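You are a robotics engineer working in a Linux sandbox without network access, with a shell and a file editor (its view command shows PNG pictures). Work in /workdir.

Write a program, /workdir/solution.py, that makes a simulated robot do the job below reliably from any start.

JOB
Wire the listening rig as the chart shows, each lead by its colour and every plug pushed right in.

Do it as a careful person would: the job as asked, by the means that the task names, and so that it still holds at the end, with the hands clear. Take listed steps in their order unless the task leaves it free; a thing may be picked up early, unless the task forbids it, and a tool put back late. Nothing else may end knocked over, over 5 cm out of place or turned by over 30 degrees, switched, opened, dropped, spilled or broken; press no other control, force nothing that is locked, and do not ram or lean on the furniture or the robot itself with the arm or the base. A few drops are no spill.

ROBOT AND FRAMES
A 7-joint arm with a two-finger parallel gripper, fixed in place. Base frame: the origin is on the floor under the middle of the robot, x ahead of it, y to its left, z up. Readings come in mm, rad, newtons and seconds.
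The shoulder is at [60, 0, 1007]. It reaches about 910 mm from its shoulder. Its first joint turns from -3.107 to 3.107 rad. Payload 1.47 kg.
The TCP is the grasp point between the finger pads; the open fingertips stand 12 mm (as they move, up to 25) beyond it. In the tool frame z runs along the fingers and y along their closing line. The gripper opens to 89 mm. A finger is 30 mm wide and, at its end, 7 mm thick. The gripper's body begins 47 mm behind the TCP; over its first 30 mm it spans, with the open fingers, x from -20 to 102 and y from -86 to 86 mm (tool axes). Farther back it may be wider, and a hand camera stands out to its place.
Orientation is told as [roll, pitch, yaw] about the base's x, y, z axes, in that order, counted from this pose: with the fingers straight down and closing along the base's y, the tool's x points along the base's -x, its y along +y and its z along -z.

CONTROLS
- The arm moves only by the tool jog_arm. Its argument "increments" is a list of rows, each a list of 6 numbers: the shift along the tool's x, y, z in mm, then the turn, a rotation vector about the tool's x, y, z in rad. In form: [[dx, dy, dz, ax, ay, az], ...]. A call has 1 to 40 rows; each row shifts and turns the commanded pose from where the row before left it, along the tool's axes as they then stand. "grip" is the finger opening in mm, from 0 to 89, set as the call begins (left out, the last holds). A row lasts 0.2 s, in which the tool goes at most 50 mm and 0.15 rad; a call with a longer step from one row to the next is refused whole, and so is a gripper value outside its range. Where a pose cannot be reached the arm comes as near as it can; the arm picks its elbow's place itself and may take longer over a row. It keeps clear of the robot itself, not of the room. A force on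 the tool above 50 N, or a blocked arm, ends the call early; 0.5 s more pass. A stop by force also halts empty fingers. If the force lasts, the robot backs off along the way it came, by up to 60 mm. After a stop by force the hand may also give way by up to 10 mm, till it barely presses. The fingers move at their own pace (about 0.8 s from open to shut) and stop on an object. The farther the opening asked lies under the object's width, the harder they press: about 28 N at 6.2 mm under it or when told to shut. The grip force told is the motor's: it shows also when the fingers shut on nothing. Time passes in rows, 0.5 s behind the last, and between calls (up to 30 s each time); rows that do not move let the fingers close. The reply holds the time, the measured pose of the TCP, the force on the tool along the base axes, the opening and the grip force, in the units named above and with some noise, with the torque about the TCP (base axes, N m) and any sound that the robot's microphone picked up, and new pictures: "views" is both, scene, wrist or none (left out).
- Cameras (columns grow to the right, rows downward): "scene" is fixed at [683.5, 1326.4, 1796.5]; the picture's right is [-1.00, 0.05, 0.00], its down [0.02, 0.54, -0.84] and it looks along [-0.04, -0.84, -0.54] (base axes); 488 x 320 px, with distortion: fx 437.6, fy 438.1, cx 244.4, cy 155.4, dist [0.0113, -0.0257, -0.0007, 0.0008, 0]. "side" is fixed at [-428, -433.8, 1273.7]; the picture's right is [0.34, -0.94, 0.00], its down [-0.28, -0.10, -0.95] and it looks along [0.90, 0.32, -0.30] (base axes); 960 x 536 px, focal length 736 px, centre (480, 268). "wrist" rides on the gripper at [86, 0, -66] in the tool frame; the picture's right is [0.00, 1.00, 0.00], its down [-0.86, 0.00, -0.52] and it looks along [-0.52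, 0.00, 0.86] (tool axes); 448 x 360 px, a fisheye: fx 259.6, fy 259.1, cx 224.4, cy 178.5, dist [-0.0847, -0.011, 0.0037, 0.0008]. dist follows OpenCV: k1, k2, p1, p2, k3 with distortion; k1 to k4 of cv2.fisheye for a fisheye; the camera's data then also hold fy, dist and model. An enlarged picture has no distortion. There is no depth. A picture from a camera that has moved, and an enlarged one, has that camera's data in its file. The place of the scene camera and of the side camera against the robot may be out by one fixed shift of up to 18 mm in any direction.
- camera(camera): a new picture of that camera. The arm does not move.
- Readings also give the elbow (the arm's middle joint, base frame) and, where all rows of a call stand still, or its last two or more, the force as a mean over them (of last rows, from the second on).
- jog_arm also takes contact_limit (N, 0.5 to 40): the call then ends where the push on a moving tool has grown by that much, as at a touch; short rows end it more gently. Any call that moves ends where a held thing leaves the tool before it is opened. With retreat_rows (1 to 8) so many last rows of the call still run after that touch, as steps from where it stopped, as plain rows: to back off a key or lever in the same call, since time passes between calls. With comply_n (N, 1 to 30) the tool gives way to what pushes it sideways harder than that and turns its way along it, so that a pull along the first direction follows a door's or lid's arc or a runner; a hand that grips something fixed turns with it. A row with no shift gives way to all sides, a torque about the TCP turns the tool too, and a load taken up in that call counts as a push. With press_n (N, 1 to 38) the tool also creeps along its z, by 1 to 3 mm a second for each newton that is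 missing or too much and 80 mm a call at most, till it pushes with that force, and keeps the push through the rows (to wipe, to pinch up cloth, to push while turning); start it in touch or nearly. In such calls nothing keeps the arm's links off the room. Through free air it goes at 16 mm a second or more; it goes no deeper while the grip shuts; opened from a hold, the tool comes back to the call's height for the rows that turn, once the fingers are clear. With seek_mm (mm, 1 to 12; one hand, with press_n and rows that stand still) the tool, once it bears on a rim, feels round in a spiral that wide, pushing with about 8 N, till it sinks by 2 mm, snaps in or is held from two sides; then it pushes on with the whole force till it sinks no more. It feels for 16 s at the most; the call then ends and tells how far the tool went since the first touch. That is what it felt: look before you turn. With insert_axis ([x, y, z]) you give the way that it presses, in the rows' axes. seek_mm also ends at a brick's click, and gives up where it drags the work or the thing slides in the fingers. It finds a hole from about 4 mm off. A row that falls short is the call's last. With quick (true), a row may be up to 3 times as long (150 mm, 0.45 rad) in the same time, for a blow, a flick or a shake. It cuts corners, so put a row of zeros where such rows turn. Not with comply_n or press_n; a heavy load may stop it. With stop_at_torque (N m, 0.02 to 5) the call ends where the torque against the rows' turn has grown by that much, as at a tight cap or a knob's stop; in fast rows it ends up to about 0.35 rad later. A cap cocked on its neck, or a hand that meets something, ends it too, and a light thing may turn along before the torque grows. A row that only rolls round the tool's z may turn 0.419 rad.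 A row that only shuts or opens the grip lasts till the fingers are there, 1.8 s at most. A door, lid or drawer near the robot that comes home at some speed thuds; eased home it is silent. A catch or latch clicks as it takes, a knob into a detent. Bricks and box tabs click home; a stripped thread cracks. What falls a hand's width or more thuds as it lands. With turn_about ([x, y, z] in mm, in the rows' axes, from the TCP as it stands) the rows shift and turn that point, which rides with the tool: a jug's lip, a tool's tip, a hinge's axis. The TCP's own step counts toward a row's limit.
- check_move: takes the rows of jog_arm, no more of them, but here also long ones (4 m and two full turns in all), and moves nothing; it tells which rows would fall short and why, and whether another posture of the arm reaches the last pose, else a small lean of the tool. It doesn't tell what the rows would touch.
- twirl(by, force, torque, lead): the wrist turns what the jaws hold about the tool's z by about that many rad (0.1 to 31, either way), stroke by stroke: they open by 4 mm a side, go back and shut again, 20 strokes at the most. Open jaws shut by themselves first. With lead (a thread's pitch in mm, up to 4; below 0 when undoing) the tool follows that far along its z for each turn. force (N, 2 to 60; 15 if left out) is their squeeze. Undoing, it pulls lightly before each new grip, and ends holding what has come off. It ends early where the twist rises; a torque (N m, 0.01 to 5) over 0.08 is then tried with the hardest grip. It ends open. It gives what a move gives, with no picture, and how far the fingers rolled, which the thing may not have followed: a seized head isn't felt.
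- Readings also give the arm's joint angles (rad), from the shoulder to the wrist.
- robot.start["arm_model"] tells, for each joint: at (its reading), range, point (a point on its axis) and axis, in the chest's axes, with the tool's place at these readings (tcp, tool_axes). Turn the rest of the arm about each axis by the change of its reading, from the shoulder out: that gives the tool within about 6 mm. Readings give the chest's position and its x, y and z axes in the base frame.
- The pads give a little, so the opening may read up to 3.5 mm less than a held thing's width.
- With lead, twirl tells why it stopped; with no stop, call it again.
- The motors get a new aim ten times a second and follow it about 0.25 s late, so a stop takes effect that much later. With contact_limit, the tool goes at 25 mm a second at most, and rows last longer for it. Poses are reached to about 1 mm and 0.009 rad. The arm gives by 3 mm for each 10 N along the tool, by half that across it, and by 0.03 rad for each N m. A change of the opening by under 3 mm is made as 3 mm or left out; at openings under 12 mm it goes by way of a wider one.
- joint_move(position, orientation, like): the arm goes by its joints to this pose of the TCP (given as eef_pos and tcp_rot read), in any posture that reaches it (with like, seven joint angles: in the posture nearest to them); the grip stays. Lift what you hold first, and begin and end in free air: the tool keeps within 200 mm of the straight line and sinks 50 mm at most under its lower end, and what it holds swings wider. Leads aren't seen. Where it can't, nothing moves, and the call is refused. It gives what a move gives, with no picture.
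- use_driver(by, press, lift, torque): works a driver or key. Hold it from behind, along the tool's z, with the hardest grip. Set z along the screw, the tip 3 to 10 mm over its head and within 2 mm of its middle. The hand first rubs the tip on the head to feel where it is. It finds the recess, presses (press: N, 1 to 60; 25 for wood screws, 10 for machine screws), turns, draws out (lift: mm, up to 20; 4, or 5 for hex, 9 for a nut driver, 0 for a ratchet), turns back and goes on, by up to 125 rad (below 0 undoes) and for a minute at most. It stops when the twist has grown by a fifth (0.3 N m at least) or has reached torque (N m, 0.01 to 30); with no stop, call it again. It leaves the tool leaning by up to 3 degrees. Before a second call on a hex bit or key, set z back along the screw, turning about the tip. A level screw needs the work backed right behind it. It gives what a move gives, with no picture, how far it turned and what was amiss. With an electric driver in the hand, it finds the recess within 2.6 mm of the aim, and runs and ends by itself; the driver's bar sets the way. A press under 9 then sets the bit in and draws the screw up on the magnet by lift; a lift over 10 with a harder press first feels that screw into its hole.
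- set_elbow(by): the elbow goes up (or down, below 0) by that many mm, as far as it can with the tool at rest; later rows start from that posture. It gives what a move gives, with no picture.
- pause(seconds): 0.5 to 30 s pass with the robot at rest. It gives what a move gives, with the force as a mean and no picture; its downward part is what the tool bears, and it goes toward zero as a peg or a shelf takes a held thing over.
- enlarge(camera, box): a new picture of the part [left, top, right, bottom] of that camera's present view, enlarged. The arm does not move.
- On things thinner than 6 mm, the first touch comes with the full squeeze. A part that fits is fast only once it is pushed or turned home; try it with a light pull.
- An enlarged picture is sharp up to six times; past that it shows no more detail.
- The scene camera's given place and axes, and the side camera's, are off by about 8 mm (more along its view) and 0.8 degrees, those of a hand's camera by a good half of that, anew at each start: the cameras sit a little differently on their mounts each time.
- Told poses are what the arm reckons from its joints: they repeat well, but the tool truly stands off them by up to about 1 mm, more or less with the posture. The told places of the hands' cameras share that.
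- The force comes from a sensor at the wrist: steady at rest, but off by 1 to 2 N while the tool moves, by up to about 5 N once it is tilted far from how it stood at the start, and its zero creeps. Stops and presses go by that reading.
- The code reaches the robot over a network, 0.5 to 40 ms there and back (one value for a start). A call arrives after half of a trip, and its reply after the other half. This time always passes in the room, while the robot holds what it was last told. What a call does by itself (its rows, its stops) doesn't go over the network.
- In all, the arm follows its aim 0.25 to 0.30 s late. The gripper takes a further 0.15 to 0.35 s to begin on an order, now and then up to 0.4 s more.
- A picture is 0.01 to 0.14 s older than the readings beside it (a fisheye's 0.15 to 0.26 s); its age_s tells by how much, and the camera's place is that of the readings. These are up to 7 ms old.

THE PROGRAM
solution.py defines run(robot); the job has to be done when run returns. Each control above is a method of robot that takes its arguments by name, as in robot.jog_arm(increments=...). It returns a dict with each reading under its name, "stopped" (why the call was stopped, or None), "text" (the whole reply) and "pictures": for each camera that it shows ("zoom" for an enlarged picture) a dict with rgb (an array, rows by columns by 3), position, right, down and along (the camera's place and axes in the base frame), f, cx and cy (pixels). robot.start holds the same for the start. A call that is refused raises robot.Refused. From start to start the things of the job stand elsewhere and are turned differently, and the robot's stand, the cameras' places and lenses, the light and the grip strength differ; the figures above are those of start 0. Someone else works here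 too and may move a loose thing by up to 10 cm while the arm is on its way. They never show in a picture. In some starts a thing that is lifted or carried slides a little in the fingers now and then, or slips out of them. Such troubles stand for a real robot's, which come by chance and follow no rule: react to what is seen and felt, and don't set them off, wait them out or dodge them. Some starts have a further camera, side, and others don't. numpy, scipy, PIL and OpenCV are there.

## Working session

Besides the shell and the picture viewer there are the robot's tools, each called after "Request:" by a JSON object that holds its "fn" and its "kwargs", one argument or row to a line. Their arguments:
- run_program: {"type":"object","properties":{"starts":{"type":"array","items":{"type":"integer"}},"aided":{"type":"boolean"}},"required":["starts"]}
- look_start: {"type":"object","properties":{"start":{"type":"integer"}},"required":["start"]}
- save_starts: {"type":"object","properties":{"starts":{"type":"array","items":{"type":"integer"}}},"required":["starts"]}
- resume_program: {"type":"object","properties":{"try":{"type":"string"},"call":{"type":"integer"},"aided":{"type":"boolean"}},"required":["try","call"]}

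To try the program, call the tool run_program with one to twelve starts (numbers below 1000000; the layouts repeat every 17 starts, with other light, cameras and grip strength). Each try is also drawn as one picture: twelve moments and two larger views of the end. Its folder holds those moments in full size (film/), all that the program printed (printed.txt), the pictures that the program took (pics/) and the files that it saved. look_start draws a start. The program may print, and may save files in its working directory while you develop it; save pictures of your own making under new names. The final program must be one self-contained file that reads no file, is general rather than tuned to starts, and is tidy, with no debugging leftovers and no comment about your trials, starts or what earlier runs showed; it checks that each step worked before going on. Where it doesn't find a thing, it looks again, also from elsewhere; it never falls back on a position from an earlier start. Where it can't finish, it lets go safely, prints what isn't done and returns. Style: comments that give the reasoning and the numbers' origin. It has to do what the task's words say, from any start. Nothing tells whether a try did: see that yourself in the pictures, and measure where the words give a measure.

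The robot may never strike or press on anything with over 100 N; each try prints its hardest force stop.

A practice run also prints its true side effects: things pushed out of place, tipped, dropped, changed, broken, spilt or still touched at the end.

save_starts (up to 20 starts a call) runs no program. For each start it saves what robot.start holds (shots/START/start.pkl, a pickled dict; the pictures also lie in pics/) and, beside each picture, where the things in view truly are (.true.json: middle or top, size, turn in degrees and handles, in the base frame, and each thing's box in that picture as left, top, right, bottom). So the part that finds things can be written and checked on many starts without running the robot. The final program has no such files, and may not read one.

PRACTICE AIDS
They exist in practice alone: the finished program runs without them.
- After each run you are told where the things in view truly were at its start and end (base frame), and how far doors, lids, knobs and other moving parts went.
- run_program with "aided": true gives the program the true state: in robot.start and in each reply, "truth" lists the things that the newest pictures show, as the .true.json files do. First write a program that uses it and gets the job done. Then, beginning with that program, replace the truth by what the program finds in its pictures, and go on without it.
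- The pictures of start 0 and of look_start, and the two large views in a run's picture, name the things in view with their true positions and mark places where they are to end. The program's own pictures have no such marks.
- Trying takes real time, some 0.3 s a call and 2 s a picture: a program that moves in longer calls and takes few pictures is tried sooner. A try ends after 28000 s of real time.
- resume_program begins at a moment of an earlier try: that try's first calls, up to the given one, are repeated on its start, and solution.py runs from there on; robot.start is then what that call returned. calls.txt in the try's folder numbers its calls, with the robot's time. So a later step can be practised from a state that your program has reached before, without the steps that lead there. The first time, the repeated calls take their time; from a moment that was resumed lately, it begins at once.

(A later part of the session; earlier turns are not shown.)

```bash
cd /workdir; python3 -c "
import json,pickle,numpy as np
np.set_printoptions(precision=1,suppress=True,linewidth=200)
for s in range(17):
    d=pickle.load(open(f'shots/{s}/start.pkl','rb'))
    best=[]
    for c in ('scene','side','wrist'):
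        t=json.load(open(f'shots/{s}/pics/000_{c}.true.json'))['things']
        if len(t)>len(best): best=t
    pl=[t for t in best if 'plug' in t['name']]
    yaw=np.radians(pl[0]['yaw']); 
    P=np.array([t['centre'] for t in pl])
    u=P[3]-P[4]; u[2]=0; u/=np.linalg.norm(u); v=np.array([-u[1],u[0],0])
    Q=(P-P[3])
    w=d['pictures']['wrist']
    print(s,'eef',d['eef_pos'],'yaw',set(t['yaw'] for t in pl), 'mid',P.mean(0), 'u',Q@u,'v',np.abs(Q@v).max().round(1), w['f'],w['cx'],w['cy'],w['dist'][0],list(d['pictures']))
"; ls runs runs/*
```

```text
0 eef [375.4, 247.0, 1129.5] yaw {-137.0} mid [652. -15. 761.] u [-260.3 -184.6 -135.1    0.  -379.9 -304.9] v 0.7 259.6 224.4 178.5 -0.0847 ['scene', 'wrist', 'side']
1 eef [385.7, -80.7, 1088.6] yaw {-136.0} mid [633.5 -58.8 761. ] u [-260.2 -184.6 -134.4    0.  -379.  -304.8] v 0.1 259.6 224.4 178.5 -0.0847 ['scene', 'wrist', 'side']
2 eef [483.4, 75.8, 1035.6] yaw {-180.0} mid [ 477.8 -276.   761. ] u [-260. -185. -135.    0. -380. -305.] v 0.0 259.6 224.4 178.5 -0.0847 ['scene', 'wrist', 'side']
3 eef [413.2, 54.1, 1107.1] yaw {-134.0} mid [557.8 154.2 761. ] u [-259.5 -184.6 -135.1    0.  -380.5 -304.8] v 0.6 259.6 224.4 178.5 -0.0847 ['scene', 'wrist', 'side']
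4 eef [413.7, -207.7, 1059.8] yaw {-132.0} mid [635.3  89.2 761. ] u [-260.7 -185.6 -135.3    0.  -381.1 -306. ] v 0.3 259.6 224.4 178.5 -0.0847 ['scene', 'wrist', 'side']
5 eef [422.2, -80.3, 1086.7] yaw {-136.0} mid [582.   50.3 761. ] u [-260.3 -185.3 -135.1    0.  -380.6 -304.9] v 0.6 259.6 224.4 178.5 -0.0847 ['scene', 'wrist', 'side']
6 eef [441.9, 14.4, 1036.9] yaw {-135.0} mid [543.2 -11.7 761. ] u [-260.2 -185.3 -135.1    0.  -380.4 -305.5] v 0.7 259.6 224.4 178.5 -0.0847 ['scene', 'wrist', 'side']
7 eef [432.3, -165.2, 1040.6] yaw {-133.0} mid [617.3 -57.  761. ] u [-260.4 -185.3 -135.1    0.  -379.9 -305.6] v 0.7 259.6 224.4 178.5 -0.0847 ['scene', 'wrist', 'side']
8 eef [423.2, -184.0, 1061.9] yaw {-180.0} mid [ 480.8 -445.3  761. ] u [-260. -185. -135.    0. -380. -305.] v 0.5 259.6 224.4 178.5 -0.0847 ['scene', 'wrist', 'side']
9 eef [459.4, 57.5, 1038.7] yaw {-132.0} mid [631.5  96.8 761. ] u [-260.5 -185.5 -135.2    0.  -380.8 -305.1] v 0.3 259.6 224.4 178.5 -0.0847 ['scene', 'wrist', 'side']
10 eef [450.9, -129.7, 1025.2] yaw {-134.0} mid [598.7 -16.5 761. ] u [-260.2 -185.3 -135.1    0.  -379.8 -304.8] v 0.3 259.6 224.4 178.5 -0.0847 ['scene', 'wrist', 'side']
11 eef [363.6, 145.0, 1059.9] yaw {-133.0} mid [576.5 -26.2 761. ] u [-259.7 -184.7 -134.5    0.  -379.3 -304.3] v 0.2 259.6 224.4 178.5 -0.0847 ['scene', 'wrist', 'side']
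12 eef [386.0, -66.5, 1085.8] yaw {-137.0} mid [589.2 104.5 761. ] u [-259.7 -184.7 -135.2    0.  -380.1 -304.3] v 0.6 259.6 224.4 178.5 -0.0847 ['scene', 'wrist', 'side']
13 eef [477.4, 239.4, 1128.8] yaw {-135.0} mid [601.2 -10.  761. ] u [-260.2 -185.3 -135.1    0.  -379.7 -304.8] v 0.4 259.6 224.4 178.5 -0.0847 ['scene', 'wrist', 'side']
14 eef [375.3, -241.9, 1095.2] yaw {-132.0} mid [589.   45.5 761. ] u [-259.9 -184.9 -135.3    0.  -379.7 -304.6] v 0.6 259.6 224.4 178.5 -0.0847 ['scene', 'wrist', 'side']
15 eef [363.7, 205.3, 1124.6] yaw {-131.0} mid [611.3  62.8 761. ] u [-260.  -184.2 -134.6    0.  -379.8 -304.6] v 0.9 259.6 224.4 178.5 -0.0847 ['scene', 'wrist', 'side']
16 eef [440.1, 214.8, 1099.4] yaw {-138.0} mid [652.3 -27.3 761. ] u [-260.5 -184.8 -135.2    0.  -380.2 -305.1] v 0.5 259.6 224.4 178.5 -0.0847 ['scene', 'wrist', 'side']
runs:
002_start3

runs/002_start3:
pics
```

View /workdir/shots/1/pics/000_side.png

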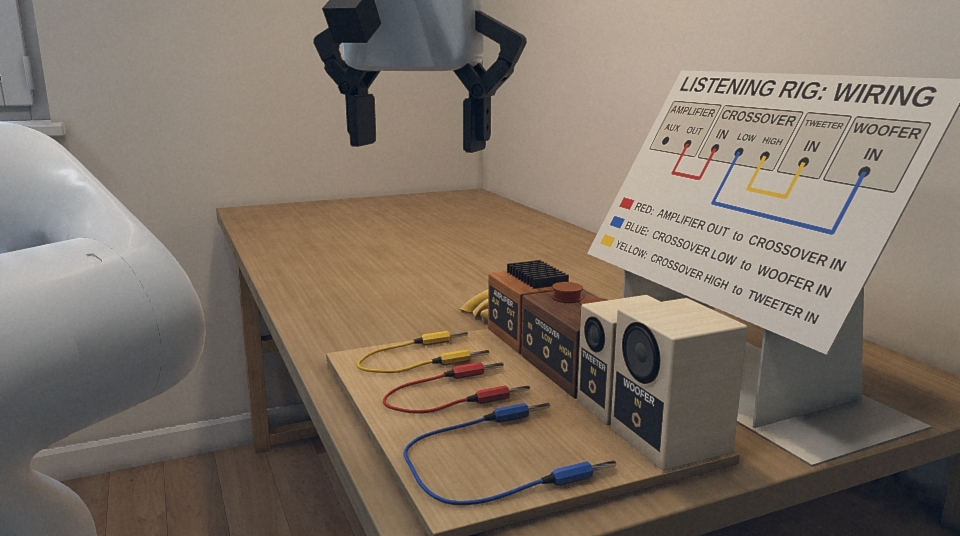

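```bash
cd /workdir; mkdir -p dev; cat > dev/base.py <<'EOF'
import numpy as np, pickle
from scipy.spatial.transform import Rotation as Rot
UP=np.array([0,0,1.])
def tool_R(r): return Rot.from_euler('xyz',r['tcp_rot']).as_matrix()@np.diag([-1.,1,-1])
def aim(n,tilt):
    z=-UP*np.cos(tilt)+n*np.sin(tilt); x=-n*np.cos(tilt)-UP*np.sin(tilt)
    return np.column_stack([x,np.cross(z,x),z])
def rows_to(p0,R0,p1,R1,step=40,turn=0.12):
    rv=Rot.from_matrix(R0.T@R1).as_rotvec()
    k=max(1,int(np.ceil(max(np.linalg.norm(p1-p0)/step,np.linalg.norm(rv)/turn))))
    rows=[];R=R0
    for i in range(k):
        rows.append([*map(float,R.T@(p1-p0)/k),*map(float,rv/k)]); R=R@Rot.from_rotvec(rv/k).as_matrix()
    return rows
class A:
    def __init__(s,robot): s.r=robot; s.last=robot.start; s.log=[]
    def go(s,p,R,step=40,**k):
        rows=rows_to(np.array(s.last['eef_pos']),tool_R(s.last),np.array(p,float),R,step)
        s.last=s.r.jog_arm(increments=rows[:38]+[[0]*6]*k.pop('still',0),**k)
        print('go',np.round(p,1),'->',s.last['eef_pos'],np.round(np.degrees(Rot.from_matrix(R.T@tool_R(s.last)).as_rotvec()),2),s.last['stopped'],s.last['contact_force'],s.last['grip_width'],s.last['time'])
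        return s.last
    def keep(s,name,r):
        s.log.append((name,r)); pickle.dump(s.log,open('log.pkl','wb')); return r
def rig_from_truth(robot):
    t=robot.start['truth']
    if isinstance(t,dict): t=t['things']
    P=np.array([x['centre'] for x in t if 'plug' in x['name']])
    u=P[3]-P[4];u[2]=0;u/=np.linalg.norm(u); n=np.array([-u[1],u[0],0])
    o=P[3].copy(); o[2]=754
    return o,u,n
EOF
cat dev/base.py > solution.py; cat >> solution.py <<'EOF'
def run(robot):
    a=A(robot); o,u,n=rig_from_truth(robot); print(o,u,n)
    P=lambda a_,b,c:o+u*a_+n*b+UP*c
    R=aim(n,np.radians(15))
    r=a.go(P(-190,-20,260),R,still=2,views='wrist'); a.keep('over',r); print(r['text']); print(r.keys())
    z=a.keep('z',robot.enlarge(camera='wrist',box=[112,60,336,240])); print(z['text']); print({k:(v.shape if k=='rgb' else v) for k,v in z['pictures']['zoom'].items()})
    for uu in (-330,-200,-60):
        r=a.go(P(uu,-10,90),R,still=2,views='wrist'); a.keep('low',r)
        z=a.keep('z',robot.enlarge(camera='wrist',box=[124,100,324,260])); print({k:(v.shape if k=='rgb' else v) for k,v in z['pictures']['zoom'].items()})
    a.keep('side',robot.camera(camera='side'))
    r=a.go(P(0,-10,45),R,still=2,views='wrist',grip=30); a.keep('low',r)
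    z=a.keep('z',robot.enlarge(camera='wrist',box=[149,100,299,220]))
    a.keep('side',robot.camera(camera='side'))
    a.keep('side',robot.enlarge(camera='side',box=[400,250,760,520]))
    r=a.go(P(-190,-40,300),aim(n,np.radians(15)),still=2)
    r=a.go(P(-190,-40,300),aim(n,np.radians(40)),still=2,views='wrist',grip=89); a.keep('chart',r)
EOF
```

```text
(no output)
```

Request:
{"fn": "run_program", "kwargs": {
  "starts": [1],
  "aided": true
}}

```text
start 1: the program ran to its end; ended at 12 s after 15 calls; force stops 0; side effects: none; picture: runs/003_start1/film.png
truly, at the start (base frame, mm): red lead middle [575.0, 17.0, 757.0]; red plug middle [669.0, -24.0, 761.0], turned -136.0 degrees; red plug middle [615.0, -77.0, 761.0], turned -136.0 degrees; blue lead middle [453.0, -79.0, 757.0]; blue plug middle [579.0, -112.0, 761.0], turned -136.0 degrees; blue plug middle [483.0, -206.0, 761.0], turned -136.0 degrees; yellow lead middle [661.0, 101.0, 757.0]; yellow plug middle [754.0, 59.0, 761.0], turned -136.0 degrees; yellow plug middle [701.0, 7.0, 761.0], turned -136.0 degrees; listening rig middle [620.0, -75.0, 817.0], turned -136.0 degrees
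truly, at the end (base frame, mm): red lead middle [575.0, 17.0, 757.0]; red plug middle [669.0, -24.0, 761.0], turned -136.0 degrees; red plug middle [615.0, -77.0, 761.0], turned -136.0 degrees; blue lead middle [453.0, -79.0, 757.0]; blue plug middle [579.0, -112.0, 761.0], turned -136.0 degrees; blue plug middle [483.0, -206.0, 761.0], turned -136.0 degrees; yellow lead middle [661.0, 101.0, 757.0]; yellow plug middle [754.0, 59.0, 761.0], turned -136.0 degrees; yellow plug middle [701.0, 7.0, 761.0], turned -136.0 degrees; listening rig middle [620.0, -75.0, 817.0], turned -136.0 degrees; wiring chart middle [820.0, -327.0, 933.0], turned -133.0 degrees
8.9 1014. ] -> [603.3, -59.8, 1013.4] [ 0.02  0.1  -0.59] None [-0.2, 0.2, 0.0] 88.8 3.0
time: 3.0
eef_pos: [603.3, -59.8, 1013.4]
tcp_rot: [-0.003, -0.26, -0.786]
contact_force: [-0.2, 0.2, 0.0]
mean force: [-0.15, 0.61, 0.22]
wrist_torque: [-0.02, -0.02, 0.01]
grip_width: 88.8
grip_force: 0.1
joint angles: [-2.278, -1.651, 0.901, 1.756, 1.548, 1.983, 3.06]
elbow: [282.9, 196.8, 1016.1]
joints allow a turn about the tool's z of: [0.0, -6.109]
chest position: [-0.0, -0.1, 1007.0]
chest axes: [[1.0, 0.0, 0.0], [0.0, 1.0, 0.0], [0.0, 0.0, 1.0]]
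dict_keys(['stopped', 'text', 'time', 'eef_pos', 'tcp_rot', 'contact_force', 'mean force', 'wrist_torque', 'grip_width', 'grip_force', 'joint angles', 'elbow', "joints allow a turn about the tool's z of", 'chest position', 'chest axes', 'truth', 'pictures'])
1.64 times; it has an f, cx and cy of its own
{'position': array([ 532.9,   11.6, 1055. ]), 'right': array([ 0.7075,  0.7067, -0.0035]), 'down': array([ 0.4922, -0.4892,  0.72  ]), 'along': array([ 0.5071, -0.5111, -0.694 ]), 'f': 426.2, 'cx': 224.8, 'cy': 286.0, 'age_s': 0.194, 'rgb': (448, 448, 3)}
go [712.   31.9 844. ] -> [603.2, -59.8, 1013.7] [-0.04 -0.01 -0.59] None [0.1, -0.3, -0.3] 88.8 3.7
{'position': array([ 532.8,   11.6, 1055.3]), 'right': array([ 0.7073,  0.7069, -0.0032]), 'down': array([ 0.4921, -0.4892,  0.7201]), 'along': array([ 0.5074, -0.5109, -0.6939]), 'f': 518.3, 'cx': 224.9, 'cy': 220.1, 'age_s': 0.208, 'rgb': (448, 448, 3)}
go [619. -59. 844.] -> [603.9, -59.5, 998.3] [-0.04  0.1  -0.59] None [-0.1, -0.3, 0.1] 88.8 4.4
{'position': array([ 533.5,   11.6, 1039.9]), 'right': array([ 0.7079,  0.7063, -0.0026]), 'down': array([ 0.4925, -0.4909,  0.7187]), 'along': array([ 0.5064, -0.5101, -0.6953]), 'f': 518.3, 'cx': 224.9, 'cy': 220.1, 'age_s': 0.19, 'rgb': (448, 448, 3)}
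go [ 518.9 -156.9  844. ] -> [519.8, -157.1, 844.2] [-0.04 -0.3  -0.14] None [-0.4, -0.4, 0.2] 88.8 6.8
{'position': array([449.6, -84.8, 885.2]), 'right': array([ 7.127e-01,  7.015e-01, -1.000e-04]), 'down': array([ 0.4838, -0.4915,  0.7241]), 'along': array([ 0.508 , -0.5161, -0.6896]), 'f': 518.3, 'cx': 224.9, 'cy': 220.1, 'age_s': 0.195, 'rgb': (448, 448, 3)}
go [ 476.  -198.9  799. ] -> [475.7, -198.7, 799.2] [ 0.11  0.05 -0.03] None [-0.4, -0.4, -0.3] 30.0 8.1
go [ 590.9  -44.6 1054. ] -> [590.3, -46.2, 1052.4] [ 0.   -0.01 -0.42] None [-0.1, -0.1, -0.3] 30.0 11.2
go [ 590.9  -44.6 1054. ] -> [590.5, -46.6, 1053.7] [ 0.07 21.89 -0.44] None [0.2, -0.2, 0.1] 88.8 12.5
```

View /workdir/runs/003_start1/film.png

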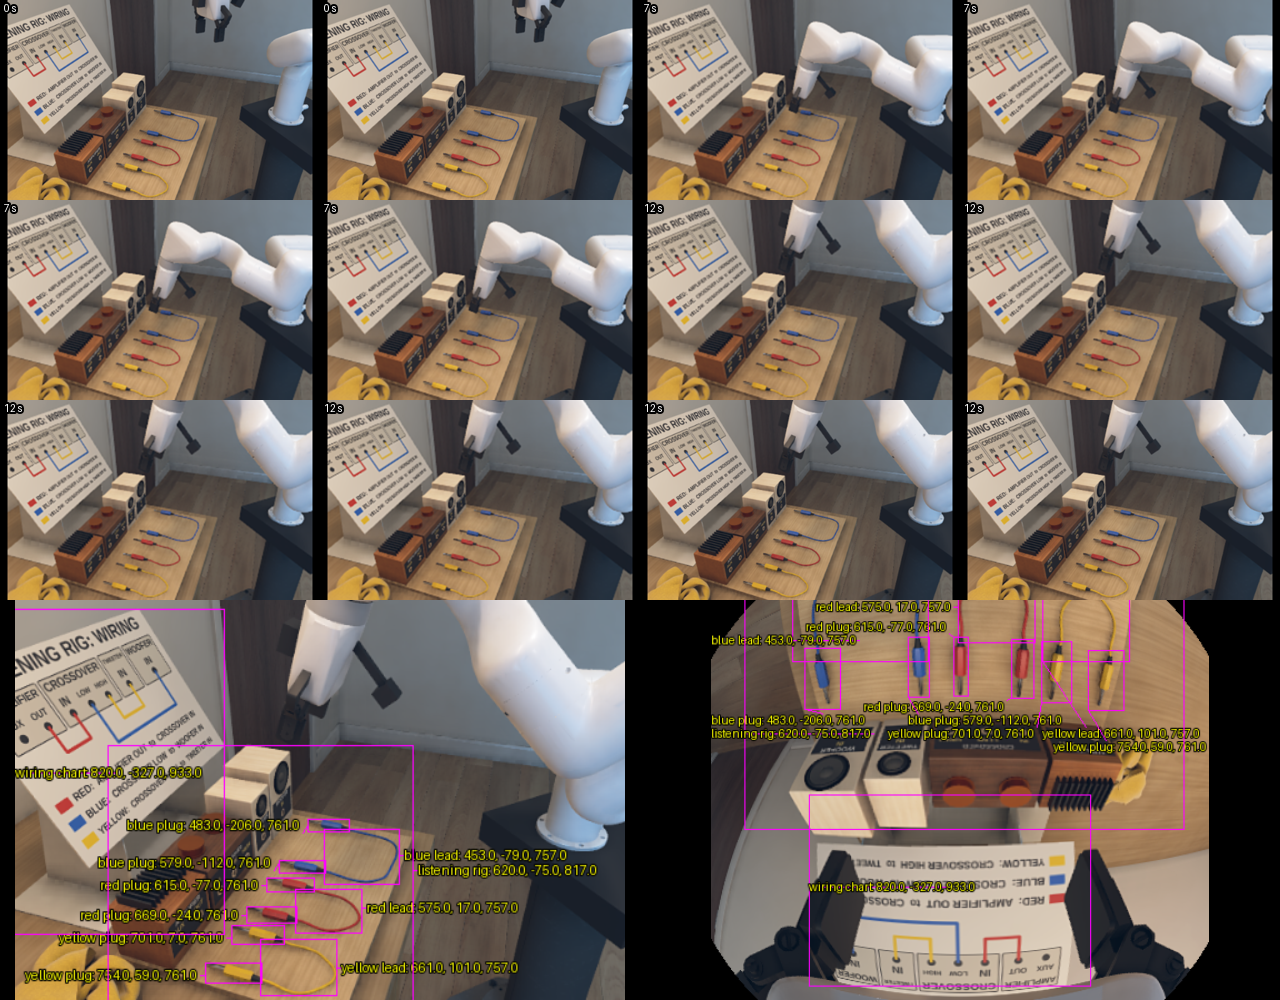

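```bash
cd /workdir; ls runs/003_start1 runs/003_start1/*/; cat runs/003_start1/calls.txt | cut -c1-200; python3 -c "
import pickle,numpy as np
for s in range(17):
    d=pickle.load(open(f'shots/{s}/start.pkl','rb')); print(s,d['joint angles'],d['elbow'])
d=pickle.load(open('runs/003_start1/log.pkl','rb'))
for n,r in d: print(n,r.get('joint angles'),r['text'][-200:] if r.get('stopped') else '')
print(d[2][1]['text'])
print(d[0][1]['truth'][-2:])
"
```

```text
runs/003_start1:
calls.txt
film
film.png
log.pkl
pics
printed.txt
solution.py

runs/003_start1/film/:
00_0s.png
01_0s.png
02_7s.png
03_7s.png
04_7s.png
05_7s.png
06_12s.png
07_12s.png
08_12s.png
09_12s.png
10_12s.png
11_12s.png

runs/003_start1/pics/:
000_scene.json
000_scene.png
000_side.json
000_side.png
000_wrist.json
000_wrist.png
001_wrist.json
001_wrist.png
002_zoom.json
002_zoom.png
003_wrist.json
003_wrist.png
004_zoom.json
004_zoom.png
005_wrist.json
005_wrist.png
006_zoom.json
006_zoom.png
007_wrist.json
007_wrist.png
009_zoom.json
009_zoom.png
010_side.json
010_side.png
011_wrist.json
011_wrist.png
012_zoom.json
012_zoom.png
013_side.json
013_side.png
014_zoom.json
014_zoom.png
016_wrist.json
016_wrist.png
1 3.0 s jog_arm
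2 3.0 s enlarge
3 3.7 s jog_arm
4 3.7 s enlarge
5 4.4 s jog_arm
6 4.5 s enlarge
7 6.8 s jog_arm
8 6.8 s enlarge
9 6.8 s camera
10 8.1 s jog_arm
11 8.1 s enlarge
12 8.2 s camera
13 8.2 s enlarge
14 11.2 s jog_arm
15 12.5 s jog_arm
0 [0.733, -0.241, -0.061, 1.827, -0.009, 1.555, -2.461] [48.0, -15.1, 1304.1]
1 [-1.737, -1.035, 0.817, 2.079, 0.709, 1.84, 2.128] [136.1, 224.2, 1187.1]
2 [1.58, -0.527, -1.14, 1.995, -0.483, 1.405, -2.559] [109.1, -128.1, 1271.0]
3 [1.379, -0.707, -0.808, 1.997, -0.49, 1.669, -2.484] [66.0, -166.9, 1252.9]
4 [-0.695, -0.237, 0.145, 2.021, 0.035, 1.356, 2.58] [50.8, 18.1, 1304.0]
5 [-1.649, -0.843, 0.909, 2.009, 0.637, 1.703, 2.3] [117.0, 193.9, 1226.0]
6 [1.407, -0.787, -0.984, 2.124, -0.632, 1.534, -2.524] [72.1, -192.0, 1234.1]
7 [-0.744, -0.255, 0.288, 2.082, 0.075, 1.306, 2.66] [52.1, 28.1, 1303.0]
8 [-0.702, -0.251, 0.204, 2.025, 0.051, 1.363, 2.627] [49.0, 23.1, 1304.0]
9 [0.878, -0.326, -0.635, 2.094, -0.199, 1.318, -2.819] [50.0, -61.0, 1298.0]
10 [-0.749, -0.244, 0.387, 2.108, 0.091, 1.26, 2.738] [55.9, 30.9, 1302.9]
11 [1.19, -0.597, -0.555, 2.22, -0.304, 1.45, -2.386] [38.0, -129.1, 1274.0]
12 [-0.572, -0.517, 0.274, 2.162, 0.136, 1.48, 2.794] [-16.9, 67.1, 1287.0]
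13 [0.382, 0.035, 0.143, 1.536, -0.005, 1.571, -2.616] [115.1, 30.0, 1298.0]
14 [-0.632, -0.271, -0.019, 1.955, -0.005, 1.457, 2.494] [37.0, 16.2, 1302.9]
15 [1.0, -0.38, -0.312, 1.943, -0.115, 1.562, -2.429] [39.9, -61.0, 1297.9]
16 [0.719, -0.138, -0.187, 1.808, -0.026, 1.471, -2.602] [74.9, -0.1, 1304.0]
over [-2.278, -1.651, 0.901, 1.756, 1.548, 1.983, 3.06] 
z None 
low [-2.278, -1.649, 0.901, 1.756, 1.548, 1.983, 3.058] 
z None 
low [-2.243, -1.651, 0.949, 1.785, 1.539, 1.937, 3.061] 
z None 
low [-2.059, -1.667, 1.379, 2.253, 1.621, 1.532, 2.777] 
z None 
side None 
low [-2.093, -1.693, 1.494, 2.365, 1.73, 1.484, 2.63] 
z None 
side None 
side None 
chart [-2.271, -1.648, 0.798, 1.758, 1.524, 2.03, 3.063] 
time: 3.7
eef_pos: [603.2, -59.8, 1013.7]
tcp_rot: [-0.002, -0.262, -0.786]
contact_force: [0.1, -0.3, -0.3]
wrist_torque: [0.03, 0.01, 0.02]
grip_width: 88.8
grip_force: 0.1
joint angles: [-2.278, -1.649, 0.901, 1.756, 1.548, 1.983, 3.058]
elbow: [282.9, 196.8, 1016.1]
out of reach, approached as far as the arm can: row 1 (row 1: joint 7 at its end (1 is at the shoulder); short by 38.0 mm and 0.017 rad)
joints allow a turn about the tool's z of: [0.0, -6.109]
chest position: [-0.0, -0.1, 1007.0]
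chest axes: [[1.0, 0.0, 0.0], [0.0, 1.0, 0.0], [0.0, 0.0, 1.0]]
[{'name': 'wiring chart', 'centre': [820.0, -327.0, 933.0], 'size': [420.0, 193.0, 385.0], 'yaw': -133.0, 'tilt': 0, 'foot_top_z': [740.0, 1125.0]}, {'name': 'duster', 'centre': [955.0, 5.0, 759.0], 'corners': [[924.0, 108.0, 741.0], [867.0, 18.0, 756.0], [945.0, -106.0, 765.0], [1055.0, 12.0, 752.0]], 'top_z': 794.0, 'own_corners': [[904.0, 28.0, 747.0], [924.0, 108.0, 741.0], [933.0, -10.0, 784.0], [933.0, -83.0, 741.0]], 'lies_open': 0.21}]
```

```bash
cd /workdir; cat > dev/m.py <<'EOF'
import sys,cv2,numpy as np
# montage: out cols scale files...
out,cols,h=sys.argv[1],int(sys.argv[2]),int(sys.argv[3])
ims=[]
for f in sys.argv[4:]:
    im=cv2.imread(f); s=h/im.shape[0]; im=cv2.resize(im,None,fx=s,fy=s,interpolation=cv2.INTER_CUBIC if s>1 else cv2.INTER_AREA)
    cv2.putText(im,'/'.join(f.split('/')[-3::2])[:-4],(3,14),0,0.45,(0,255,0),1); ims.append(im[:h])
w=max(i.shape[1] for i in ims)
ims=[cv2.copyMakeBorder(i,0,h-i.shape[0],0,w-i.shape[1],0) for i in ims]
while len(ims)%cols: ims.append(ims[0]*0)
cv2.imwrite(out,np.vstack([np.hstack(ims[i:i+cols]) for i in range(0,len(ims),cols)]))
EOF
cd runs/003_start1/pics; python3 ../../../dev/m.py ../../../v/a.png 3 450 001_wrist.png 002_zoom.png 007_wrist.png 009_zoom.png 011_wrist.png 012_zoom.png
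```

```text
(no output)
```

View /workdir/v/a.png

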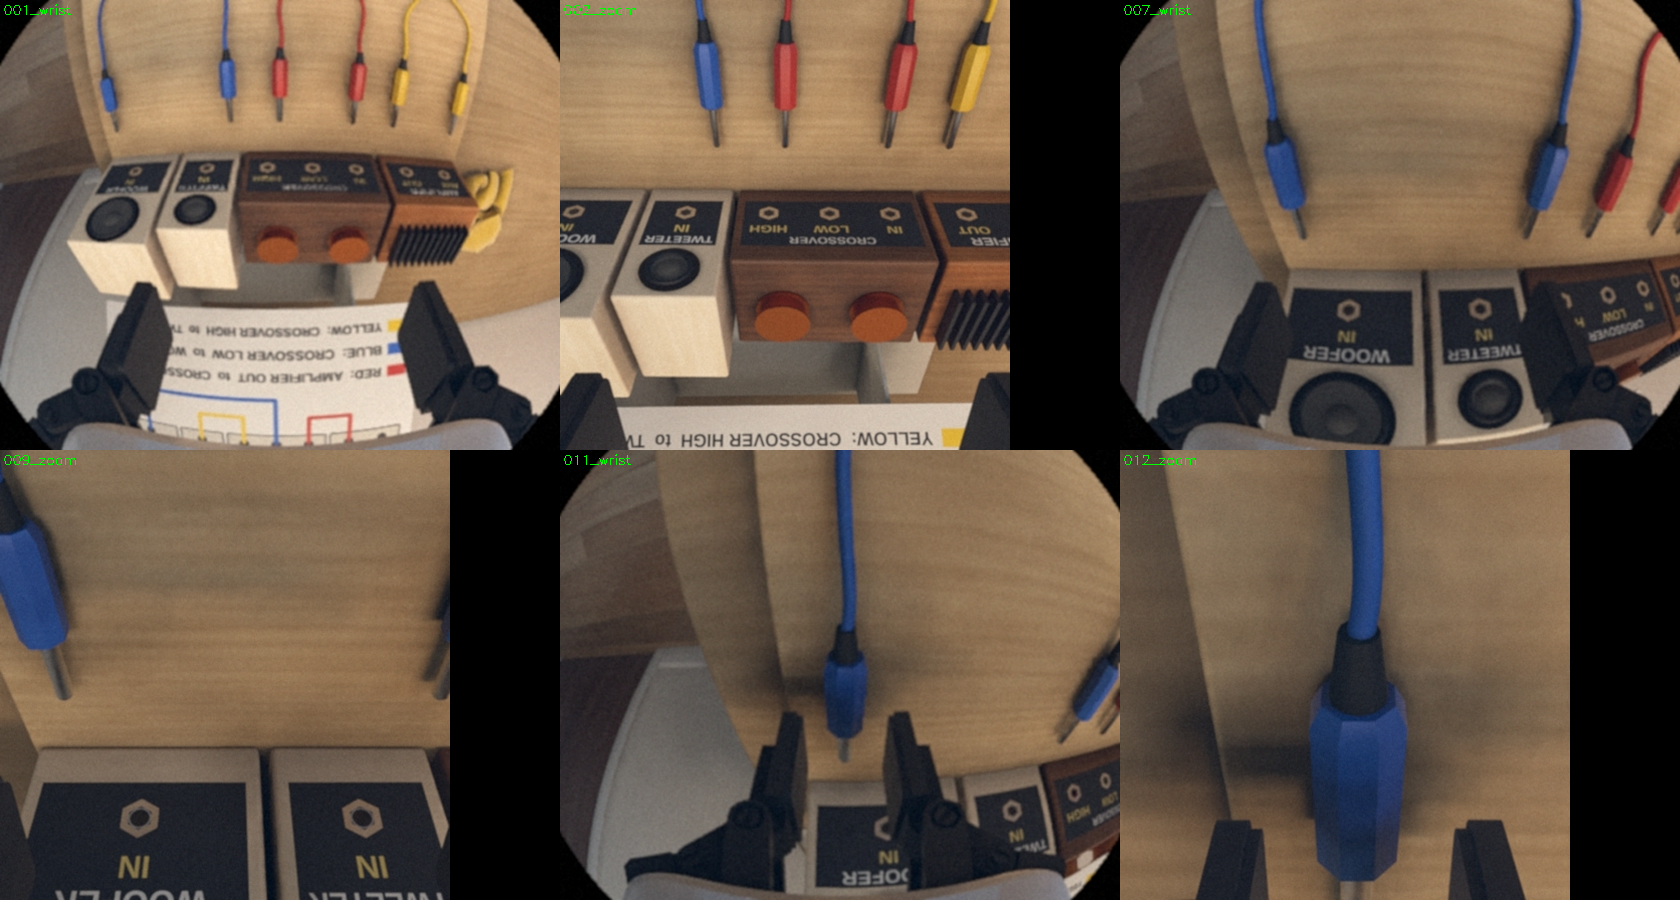

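View /workdir/runs/003_start1/pics/014_zoom.png

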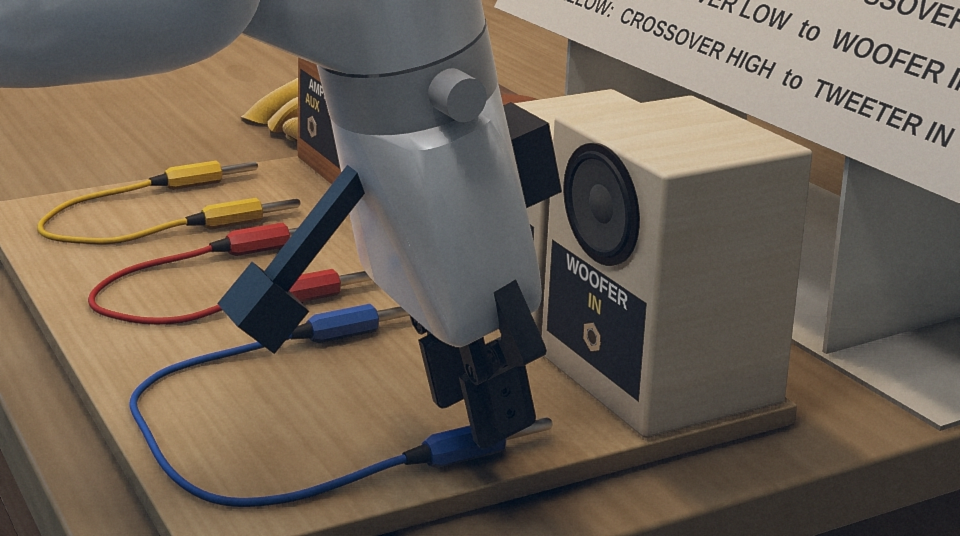

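```bash
cd /workdir; cat >> dev/base.py <<'EOF'
from scipy.optimize import least_squares
class Kin:
    def __init__(s,start):
        m=start['arm_model']; s.at=np.array(m['at']); s.lim=np.array(m['range'])
        C=np.array(start['chest axes']).T; c=np.array(start['chest position'])
        s.pt=np.array(m['point'])@C.T+c; s.ax=np.array(m['axis'])@C.T; s.ax/=np.linalg.norm(s.ax,axis=1)[:,None]
        s.p0=C@np.array(m['tcp'])+c; s.R0=C@np.array(m['tool_axes']).T
    def fk(s,q):
        Rs=Rot.from_rotvec(s.ax*(q-s.at)[:,None]).as_matrix(); p,R=s.p0,s.R0
        for i in range(6,-1,-1): p=Rs[i]@(p-s.pt[i])+s.pt[i]; R=Rs[i]@R
        return p,R
    def ik(s,p,R,j7):
        az=np.arctan2(p[1]-s.pt[0][1],p[0]-s.pt[0][0])
        q0=np.array([az,0.3,0,1.5,0,1.2,j7])
        def res(q):
            a,B=s.fk(q); return np.r_[a-p,200*Rot.from_matrix(R.T@B).as_rotvec(),2*q[2]]
        r=least_squares(res,q0,bounds=(s.lim[:,0]+.05,s.lim[:,1]-.05))
        return r.x,np.linalg.norm(r.fun[:6])
def rpy(R): return [float(x) for x in Rot.from_matrix(R@np.diag([-1.,1,-1])).as_euler('xyz')]
EOF
cat > dev/reach.py <<'EOF'
import sys; sys.path.insert(0,'dev')
from base import *
import json
np.set_printoptions(precision=2,suppress=True,linewidth=200)
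for s in range(17):
    d=pickle.load(open(f'shots/{s}/start.pkl','rb'))
    t=max((json.load(open(f'shots/{s}/pics/000_{c}.true.json'))['things'] for c in ('scene','side','wrist')),key=len)
    d['truth']=t
    class X: start=d
    o,u,n=rig_from_truth(X); k=Kin(d)
    out=[]
    for tilt in (15,20):
      for uu,nn,zz in ((-380,-10,28),(-335,65,53),(-15,65,53),(0,-10,28)):
        q,e=k.ik(o+u*uu+n*nn+UP*zz,aim(n,np.radians(tilt)),-2.3); out.append(f'{e:4.1f} q4={q[3]:.2f} q7={q[6]:.2f}')
    print(s,' | '.join(out))
EOF
python3 dev/reach.py
```

```text
0  0.0 q4=1.12 q7=-1.96 |  0.0 q4=1.07 q7=-2.11 |  0.0 q4=2.21 q7=-2.43 |  0.0 q4=2.47 q7=-2.22 |  0.0 q4=1.19 q7=-1.85 |  0.0 q4=1.17 q7=-2.01 |  0.0 q4=2.26 q7=-2.23 |  0.0 q4=2.48 q7=-1.89
1  0.0 q4=1.34 q7=-2.00 |  0.0 q4=1.26 q7=-2.17 |  0.0 q4=2.20 q7=-2.59 |  0.0 q4=2.48 q7=-2.42 |  0.0 q4=1.40 q7=-1.88 |  0.0 q4=1.35 q7=-2.06 |  0.0 q4=2.26 q7=-2.41 |  0.0 q4=2.49 q7=-2.06
2  0.0 q4=1.54 q7=-1.69 |  0.0 q4=1.60 q7=-1.84 |  0.0 q4=2.64 q7=-2.11 |  0.0 q4=2.84 q7=-1.82 |  0.0 q4=1.57 q7=-1.57 |  0.0 q4=1.64 q7=-1.72 |  0.0 q4=2.66 q7=-1.83 |  0.0 q4=2.83 q7=-1.47
3  0.0 q4=1.36 q7=-1.67 |  0.0 q4=1.46 q7=-1.80 |  0.0 q4=2.61 q7=-1.97 |  0.0 q4=2.80 q7=-1.67 |  0.0 q4=1.38 q7=-1.56 |  0.0 q4=1.50 q7=-1.69 |  0.0 q4=2.63 q7=-1.71 |  0.0 q4=2.80 q7=-1.38
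4  0.0 q4=1.10 q7=-1.88 |  0.0 q4=1.11 q7=-2.02 |  0.0 q4=2.30 q7=-2.27 |  0.0 q4=2.54 q7=-2.03 |  0.0 q4=1.16 q7=-1.78 |  0.0 q4=1.20 q7=-1.92 |  0.0 q4=2.34 q7=-2.05 |  0.0 q4=2.55 q7=-1.70
5  0.0 q4=1.47 q7=-1.78 |  0.0 q4=1.50 q7=-1.93 |  0.0 q4=2.52 q7=-2.24 |  0.0 q4=2.74 q7=-1.96 |  0.0 q4=1.50 q7=-1.66 |  0.0 q4=1.55 q7=-1.81 |  0.0 q4=2.55 q7=-1.97 |  0.0 q4=2.73 q7=-1.59
6  0.0 q4=1.78 q7=-1.82 |  0.0 q4=1.77 q7=-2.01 |  0.0 q4=2.57 q7=-2.53 |  0.0 q4=2.81 q7=-2.28 |  0.0 q4=1.82 q7=-1.67 |  0.0 q4=1.81 q7=-1.86 |  0.0 q4=2.60 q7=-2.25 |  0.0 q4=2.78 q7=-1.77
7  0.0 q4=1.49 q7=-2.01 |  0.0 q4=1.40 q7=-2.19 |  0.0 q4=2.23 q7=-2.67 |  0.0 q4=2.51 q7=-2.52 |  0.0 q4=1.54 q7=-1.88 |  0.0 q4=1.47 q7=-2.07 |  0.0 q4=2.29 q7=-2.50 |  0.0 q4=2.53 q7=-2.15
8  0.0 q4=0.98 q7=-2.01 |  0.0 q4=0.88 q7=-2.16 |  0.0 q4=2.11 q7=-2.48 |  0.0 q4=2.38 q7=-2.30 |  0.0 q4=1.07 q7=-1.91 |  0.0 q4=1.02 q7=-2.07 |  0.0 q4=2.16 q7=-2.30 |  0.0 q4=2.41 q7=-1.99
9  0.0 q4=1.08 q7=-1.86 |  0.0 q4=1.11 q7=-1.99 |  0.0 q4=2.33 q7=-2.22 |  0.0 q4=2.56 q7=-1.97 |  0.0 q4=1.14 q7=-1.76 |  0.0 q4=1.19 q7=-1.89 |  0.0 q4=2.36 q7=-1.99 |  0.0 q4=2.57 q7=-1.65
10  0.0 q4=1.53 q7=-1.91 |  0.0 q4=1.48 q7=-2.09 |  0.0 q4=2.37 q7=-2.53 |  0.0 q4=2.62 q7=-2.31 |  0.0 q4=1.57 q7=-1.78 |  0.0 q4=1.55 q7=-1.96 |  0.0 q4=2.41 q7=-2.30 |  0.0 q4=2.62 q7=-1.89
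11  0.0 q4=1.67 q7=-1.91 |  0.0 q4=1.62 q7=-2.10 |  0.0 q4=2.41 q7=-2.62 |  0.0 q4=2.67 q7=-2.43 |  0.0 q4=1.71 q7=-1.77 |  0.0 q4=1.68 q7=-1.97 |  0.0 q4=2.46 q7=-2.40 |  0.0 q4=2.66 q7=-1.96
12  0.0 q4=1.27 q7=-1.72 |  0.0 q4=1.36 q7=-1.86 |  0.0 q4=2.53 q7=-2.04 |  0.0 q4=2.73 q7=-1.75 |  0.0 q4=1.31 q7=-1.62 |  0.0 q4=1.41 q7=-1.75 |  0.0 q4=2.55 q7=-1.78 |  0.0 q4=2.73 q7=-1.45
13  0.0 q4=1.49 q7=-1.90 |  0.0 q4=1.46 q7=-2.07 |  0.0 q4=2.37 q7=-2.49 |  0.0 q4=2.63 q7=-2.26 |  0.0 q4=1.54 q7=-1.77 |  0.0 q4=1.52 q7=-1.95 |  0.0 q4=2.42 q7=-2.25 |  0.0 q4=2.62 q7=-1.85
14  0.0 q4=1.51 q7=-1.85 |  0.0 q4=1.50 q7=-2.02 |  0.0 q4=2.44 q7=-2.40 |  0.0 q4=2.68 q7=-2.15 |  0.0 q4=1.55 q7=-1.72 |  0.0 q4=1.55 q7=-1.89 |  0.0 q4=2.48 q7=-2.15 |  0.0 q4=2.67 q7=-1.74
15  0.0 q4=1.34 q7=-1.87 |  0.0 q4=1.34 q7=-2.02 |  0.0 q4=2.37 q7=-2.35 |  0.0 q4=2.61 q7=-2.10 |  0.0 q4=1.39 q7=-1.75 |  0.0 q4=1.40 q7=-1.91 |  0.0 q4=2.41 q7=-2.11 |  0.0 q4=2.61 q7=-1.73
16  0.0 q4=1.11 q7=-1.96 |  0.0 q4=1.07 q7=-2.11 |  0.0 q4=2.20 q7=-2.43 |  0.0 q4=2.47 q7=-2.22 |  0.0 q4=1.19 q7=-1.85 |  0.0 q4=1.16 q7=-2.01 |  0.0 q4=2.25 q7=-2.22 |  0.0 q4=2.48 q7=-1.89
```

```bash
cd /workdir; cat dev/base.py > solution.py; cat >> solution.py <<'EOF'
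def run(robot):
    a=A(robot); o,u,n=rig_from_truth(robot); k=Kin(robot.start)
    P=lambda a_,b,c:o+u*a_+n*b+UP*c
    R=aim(n,np.radians(18))
    p=P(-190,-60,280); q,e=k.ik(p,R,-2.3)
    a.last=robot.joint_move(position=list(map(float,p)),orientation=rpy(R),like=list(map(float,q))); print(q,a.last['text'])
    Z=lambda *b:a.keep('z',robot.enlarge(camera='wrist',box=list(b)))
    a.keep('over',a.go(p,R,still=2,views='wrist'))
    for uu,nn,zz in ((-190,-60,170),(-340,-10,80),(-215,-10,80),(-215,30,60),(-60,-10,80)):
        r=a.go(P(uu,nn,zz),R,still=2,views='wrist'); a.keep('low',r)
        Z(124,150,324,350)
    for yaw,tilt in ((25,18),(-25,18),(0,-5)):
        nn=Rot.from_rotvec(UP*np.radians(yaw)).apply(n)
        a.keep('rot',a.go(P(-190,-30,130),aim(nn,np.radians(tilt)),still=2,views='wrist')); Z(124,130,324,330)
    a.keep('f',a.go(P(0,-40,100),R,still=2,views='wrist'))
    a.keep('pre',a.go(P(0,-14,60),R,still=5,views='wrist',grip=30)); Z(164,100,284,220)
    r=a.keep('touch',a.go(P(0,-14,15),R,step=2,contact_limit=3)); print(r['text'])
    r=a.keep('up',a.go(np.array(r['eef_pos'])+UP*2.5,R,still=2,views='wrist')); Z(164,130,284,290)
    a.keep('side',robot.enlarge(camera='side',box=[510,380,670,520]))
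    a.last=r=a.keep('grip',robot.jog_arm(increments=[[0]*6]*6,grip=0,views='wrist')); print(r['text']); Z(164,130,284,290)
    a.keep('side',robot.enlarge(camera='side',box=[510,380,670,520]))
    r=a.keep('lift',a.go(np.array(r['eef_pos'])+UP*26-u*12+n*25,R,step=10,still=2,views='wrist')); Z(164,150,284,310); Z(187,210,262,285)
    a.keep('side',robot.enlarge(camera='side',box=[510,340,700,500]))
EOF
```

```text
(no output)
```

Request:
{"fn": "run_program", "kwargs": {
  "starts": [1],
  "aided": true
}}

```text
start 1: the program ran to its end; ended at 35 s after 32 calls; force stops 0; side effects: rig blue b is still touched; picture: runs/004_start1/film.png
truly, at the start (base frame, mm): red lead middle [575.0, 17.0, 757.0]; red plug middle [669.0, -24.0, 761.0], turned -136.0 degrees; red plug middle [615.0, -77.0, 761.0], turned -136.0 degrees; blue lead middle [453.0, -79.0, 757.0]; blue plug middle [579.0, -112.0, 761.0], turned -136.0 degrees; blue plug middle [483.0, -206.0, 761.0], turned -136.0 degrees; yellow lead middle [661.0, 101.0, 757.0]; yellow plug middle [754.0, 59.0, 761.0], turned -136.0 degrees; yellow plug middle [701.0, 7.0, 761.0], turned -136.0 degrees; listening rig middle [620.0, -75.0, 817.0], turned -136.0 degrees
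truly, at the end (base frame, mm): red lead middle [575.0, 17.0, 757.0]; red plug middle [669.0, -24.0, 761.0], turned -136.0 degrees; red plug middle [615.0, -77.0, 761.0], turned -136.0 degrees; blue lead middle [463.0, -87.0, 766.0]; blue plug middle [579.0, -112.0, 761.0], turned -136.0 degrees; blue plug middle [509.0, -215.0, 788.0], turned -135.0 degrees; yellow lead middle [661.0, 101.0, 757.0]; yellow plug middle [754.0, 59.0, 761.0], turned -136.0 degrees; yellow plug middle [701.0, 7.0, 761.0], turned -136.0 degrees; listening rig middle [620.0, -75.0, 817.0], turned -136.0 degrees; wiring chart middle [820.0, -327.0, 933.0], turned -133.0 degrees
 -30.5, 923.8] [-0.08  0.01 -0.25] None [0.0, -0.3, -0.4] 88.8 8.3
go [719.1  38.9 834. ] -> [719.9, 38.0, 833.3] [0.08 0.12 0.24] None [0.0, -0.5, -0.2] 88.8 10.2
go [629.7 -48.5 834. ] -> [630.2, -47.7, 834.4] [-0.07  0.01  0.13] None [0.0, 0.0, -0.2] 88.8 12.0
go [657.7 -77.1 814. ] -> [657.8, -77.5, 814.2] [-0.07  0.01  0.13] None [-0.5, -0.8, 0.1] 88.8 13.3
go [ 518.9 -156.9  834. ] -> [518.8, -157.8, 834.2] [ 0.39 -0.28 -0.03] None [-0.2, -0.7, -0.2] 88.8 15.3
go [597.9 -51.7 884. ] -> [597.5, -50.7, 885.2] [-0.04  0.01 -0.12] None [-0.1, -0.6, -0.1] 88.8 17.0
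go [597.9 -51.7 884. ] -> [597.6, -52.3, 883.5] [-0.18  0.3  -0.21] None [-0.2, -0.4, 0.2] 88.8 19.6
go [597.9 -51.7 884. ] -> [598.0, -51.1, 884.2] [ 0.22 -0.19  0.14] None [0.0, 0.0, -0.4] 88.8 21.5
go [ 455.  -177.4  854. ] -> [454.9, -178.1, 853.3] [-0.24  0.01 -0.03] None [-0.1, -0.6, -0.5] 88.8 23.5
go [ 473.2 -196.   814. ] -> [473.0, -196.0, 814.4] [-0.13  0.01 -0.03] None [-0.4, -0.8, -0.2] 30.0 25.4
go [ 473.2 -196.   769. ] -> [473.4, -195.4, 782.4] [-0.13  0.01 -0.03] stopped in row 18: the force on the tool changed by as much as was asked; the commanded pose now lies on the row's line, as far along as the tool got [0.2, -0.4, -0.3] 30.0 29.6
time: 29.6
eef_pos: [473.4, -195.4, 782.4]
tcp_rot: [0.002, -0.314, -0.796]
contact_force: [0.2, -0.4, -0.3]
wrist_torque: [0.04, 0.02, 0.03]
grip_width: 30.0
grip_force: 0.1
joint angles: [-0.464, 0.208, -0.023, 2.51, -0.616, 0.152, -2.236]
elbow: [160.0, -51.1, 1283.0]
joints allow a turn about the tool's z of: [6.283, -1.047]
chest position: [-0.0, -0.1, 1007.0]
chest axes: [[1.0, 0.0, 0.0], [0.0, 1.0, 0.0], [0.0, 0.0, 1.0]]
stopped in row 18: the force on the tool changed by as much as was asked; the commanded pose now lies on the row's line, as far along as the tool got
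go [ 473.4 -195.4  784.9] -> [473.5, -195.6, 784.3] [ 0.48 -0.22  0.24] None [-0.1, -0.6, -0.4] 30.0 30.8
time: 33.0
eef_pos: [473.5, -195.6, 784.3]
tcp_rot: [-0.007, -0.318, -0.801]
contact_force: [-0.3, -0.6, -0.3]
mean force: [-0.33, -0.51, -0.34]
wrist_torque: [0.08, -0.05, 0.05]
grip_width: 14.8
grip_force: 23.9
joint angles: [-0.449, 0.202, -0.035, 2.506, -0.634, 0.166, -2.21]
elbow: [159.1, -49.0, 1284.1]
joints allow a turn about the tool's z of: [6.283, -1.047]
chest position: [-0.0, -0.1, 1007.0]
chest axes: [[1.0, 0.0, 0.0], [0.0, 1.0, 0.0], [0.0, 0.0, 1.0]]
go [ 499.6 -205.1  810.3] -> [499.7, -205.7, 810.9] [-0.01  0.47 -0.03] None [-0.4, -0.4, -0.4] 14.8 34.8
```

```bash
cd /workdir/runs/004_start1/pics; ls *.png | tr '\n' ' '; head -c 1300 ../printed.txt; python3 ../../../dev/m.py ../../../v/a.png 4 448 $(ls *_zoom.png *_wrist.png | sort | tail -12)
```

```text
000_scene.png 000_side.png 000_wrist.png 003_wrist.png 004_wrist.png 005_zoom.png 006_wrist.png 007_zoom.png 008_wrist.png 010_zoom.png 011_wrist.png 012_zoom.png 013_wrist.png 014_zoom.png 015_wrist.png 017_zoom.png 018_wrist.png 019_zoom.png 020_wrist.png 021_zoom.png 022_wrist.png 024_wrist.png 025_zoom.png 028_wrist.png 029_zoom.png 030_zoom.png 031_wrist.png 032_zoom.png 033_zoom.png 034_wrist.png 036_zoom.png 037_zoom.png 038_zoom.png [ 2.97537857e-02 -3.55318817e-02 -1.47185705e-15  1.96212747e+00
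 -2.70722833e-01  1.01503628e+00 -2.19510456e+00] time: 5.6
eef_pos: [576.9, -29.6, 1033.4]
tcp_rot: [0.0, -0.314, -0.801]
contact_force: [-0.2, -0.2, 0.1]
wrist_torque: [0.04, -0.03, 0.03]
grip_width: 88.8
grip_force: 0.0
joint angles: [-0.098, -0.035, 0.126, 1.962, -0.265, 1.014, -2.194]
elbow: [102.0, 2.0, 1302.2]
chest position: [-0.0, -0.1, 1007.0]
chest axes: [[1.0, 0.0, 0.0], [0.0, 1.0, 0.0], [0.0, 0.0, 1.0]]
go [ 576.9  -30.3 1034. ] -> [576.3, -30.9, 1034.6] [-0.08  0.01 -0.25] None [-0.1, -0.4, 0.0] 88.8 6.7
go [576.9 -30.3 924. ] -> [576.8, -30.5, 923.8] [-0.08  0.01 -0.25] None [0.0, -0.3, -0.4] 88.8 8.3
go [719.1  38.9 834. ] -> [719.9, 38.0, 833.3] [0.08 0.12 0.24] None [0.0, -0.5, -0.2] 88.8 10.2
go [629.7 -48.5 834. ] -> [630.2, -47.7, 834.4] [-0.07  0.01  0.13] None [0.0, 0.0, -0.2] 88.8 12.0
go [657.7 -77.1 814. ] -> [657.8, -77.5, 814.2] [-0.07  0.01  0.13] None [-0.5, -0.8, 0.1] 88.8 13.3
go [ 518.9 -156.9  834. ] -> [518.8, -157.8, 834.2] [ 0.39 -0.28 -0.03] None [-0.2, -0.7, -0.2] 88.8 15.3
go [597.9 -51.7 884. ] -> [597.5, -50.7, 885.2] [-0.04  0.01 -0.12] None [-0.1, -0.6, -0.1] 88.8 17.0
go [597.9 -51.7 884. ] -> [597.6, -52.3, 883.5] [-0.18  0.3  -0.21] None [-0.2, -0.4, 0.2] 88.8 19.6
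go [
```

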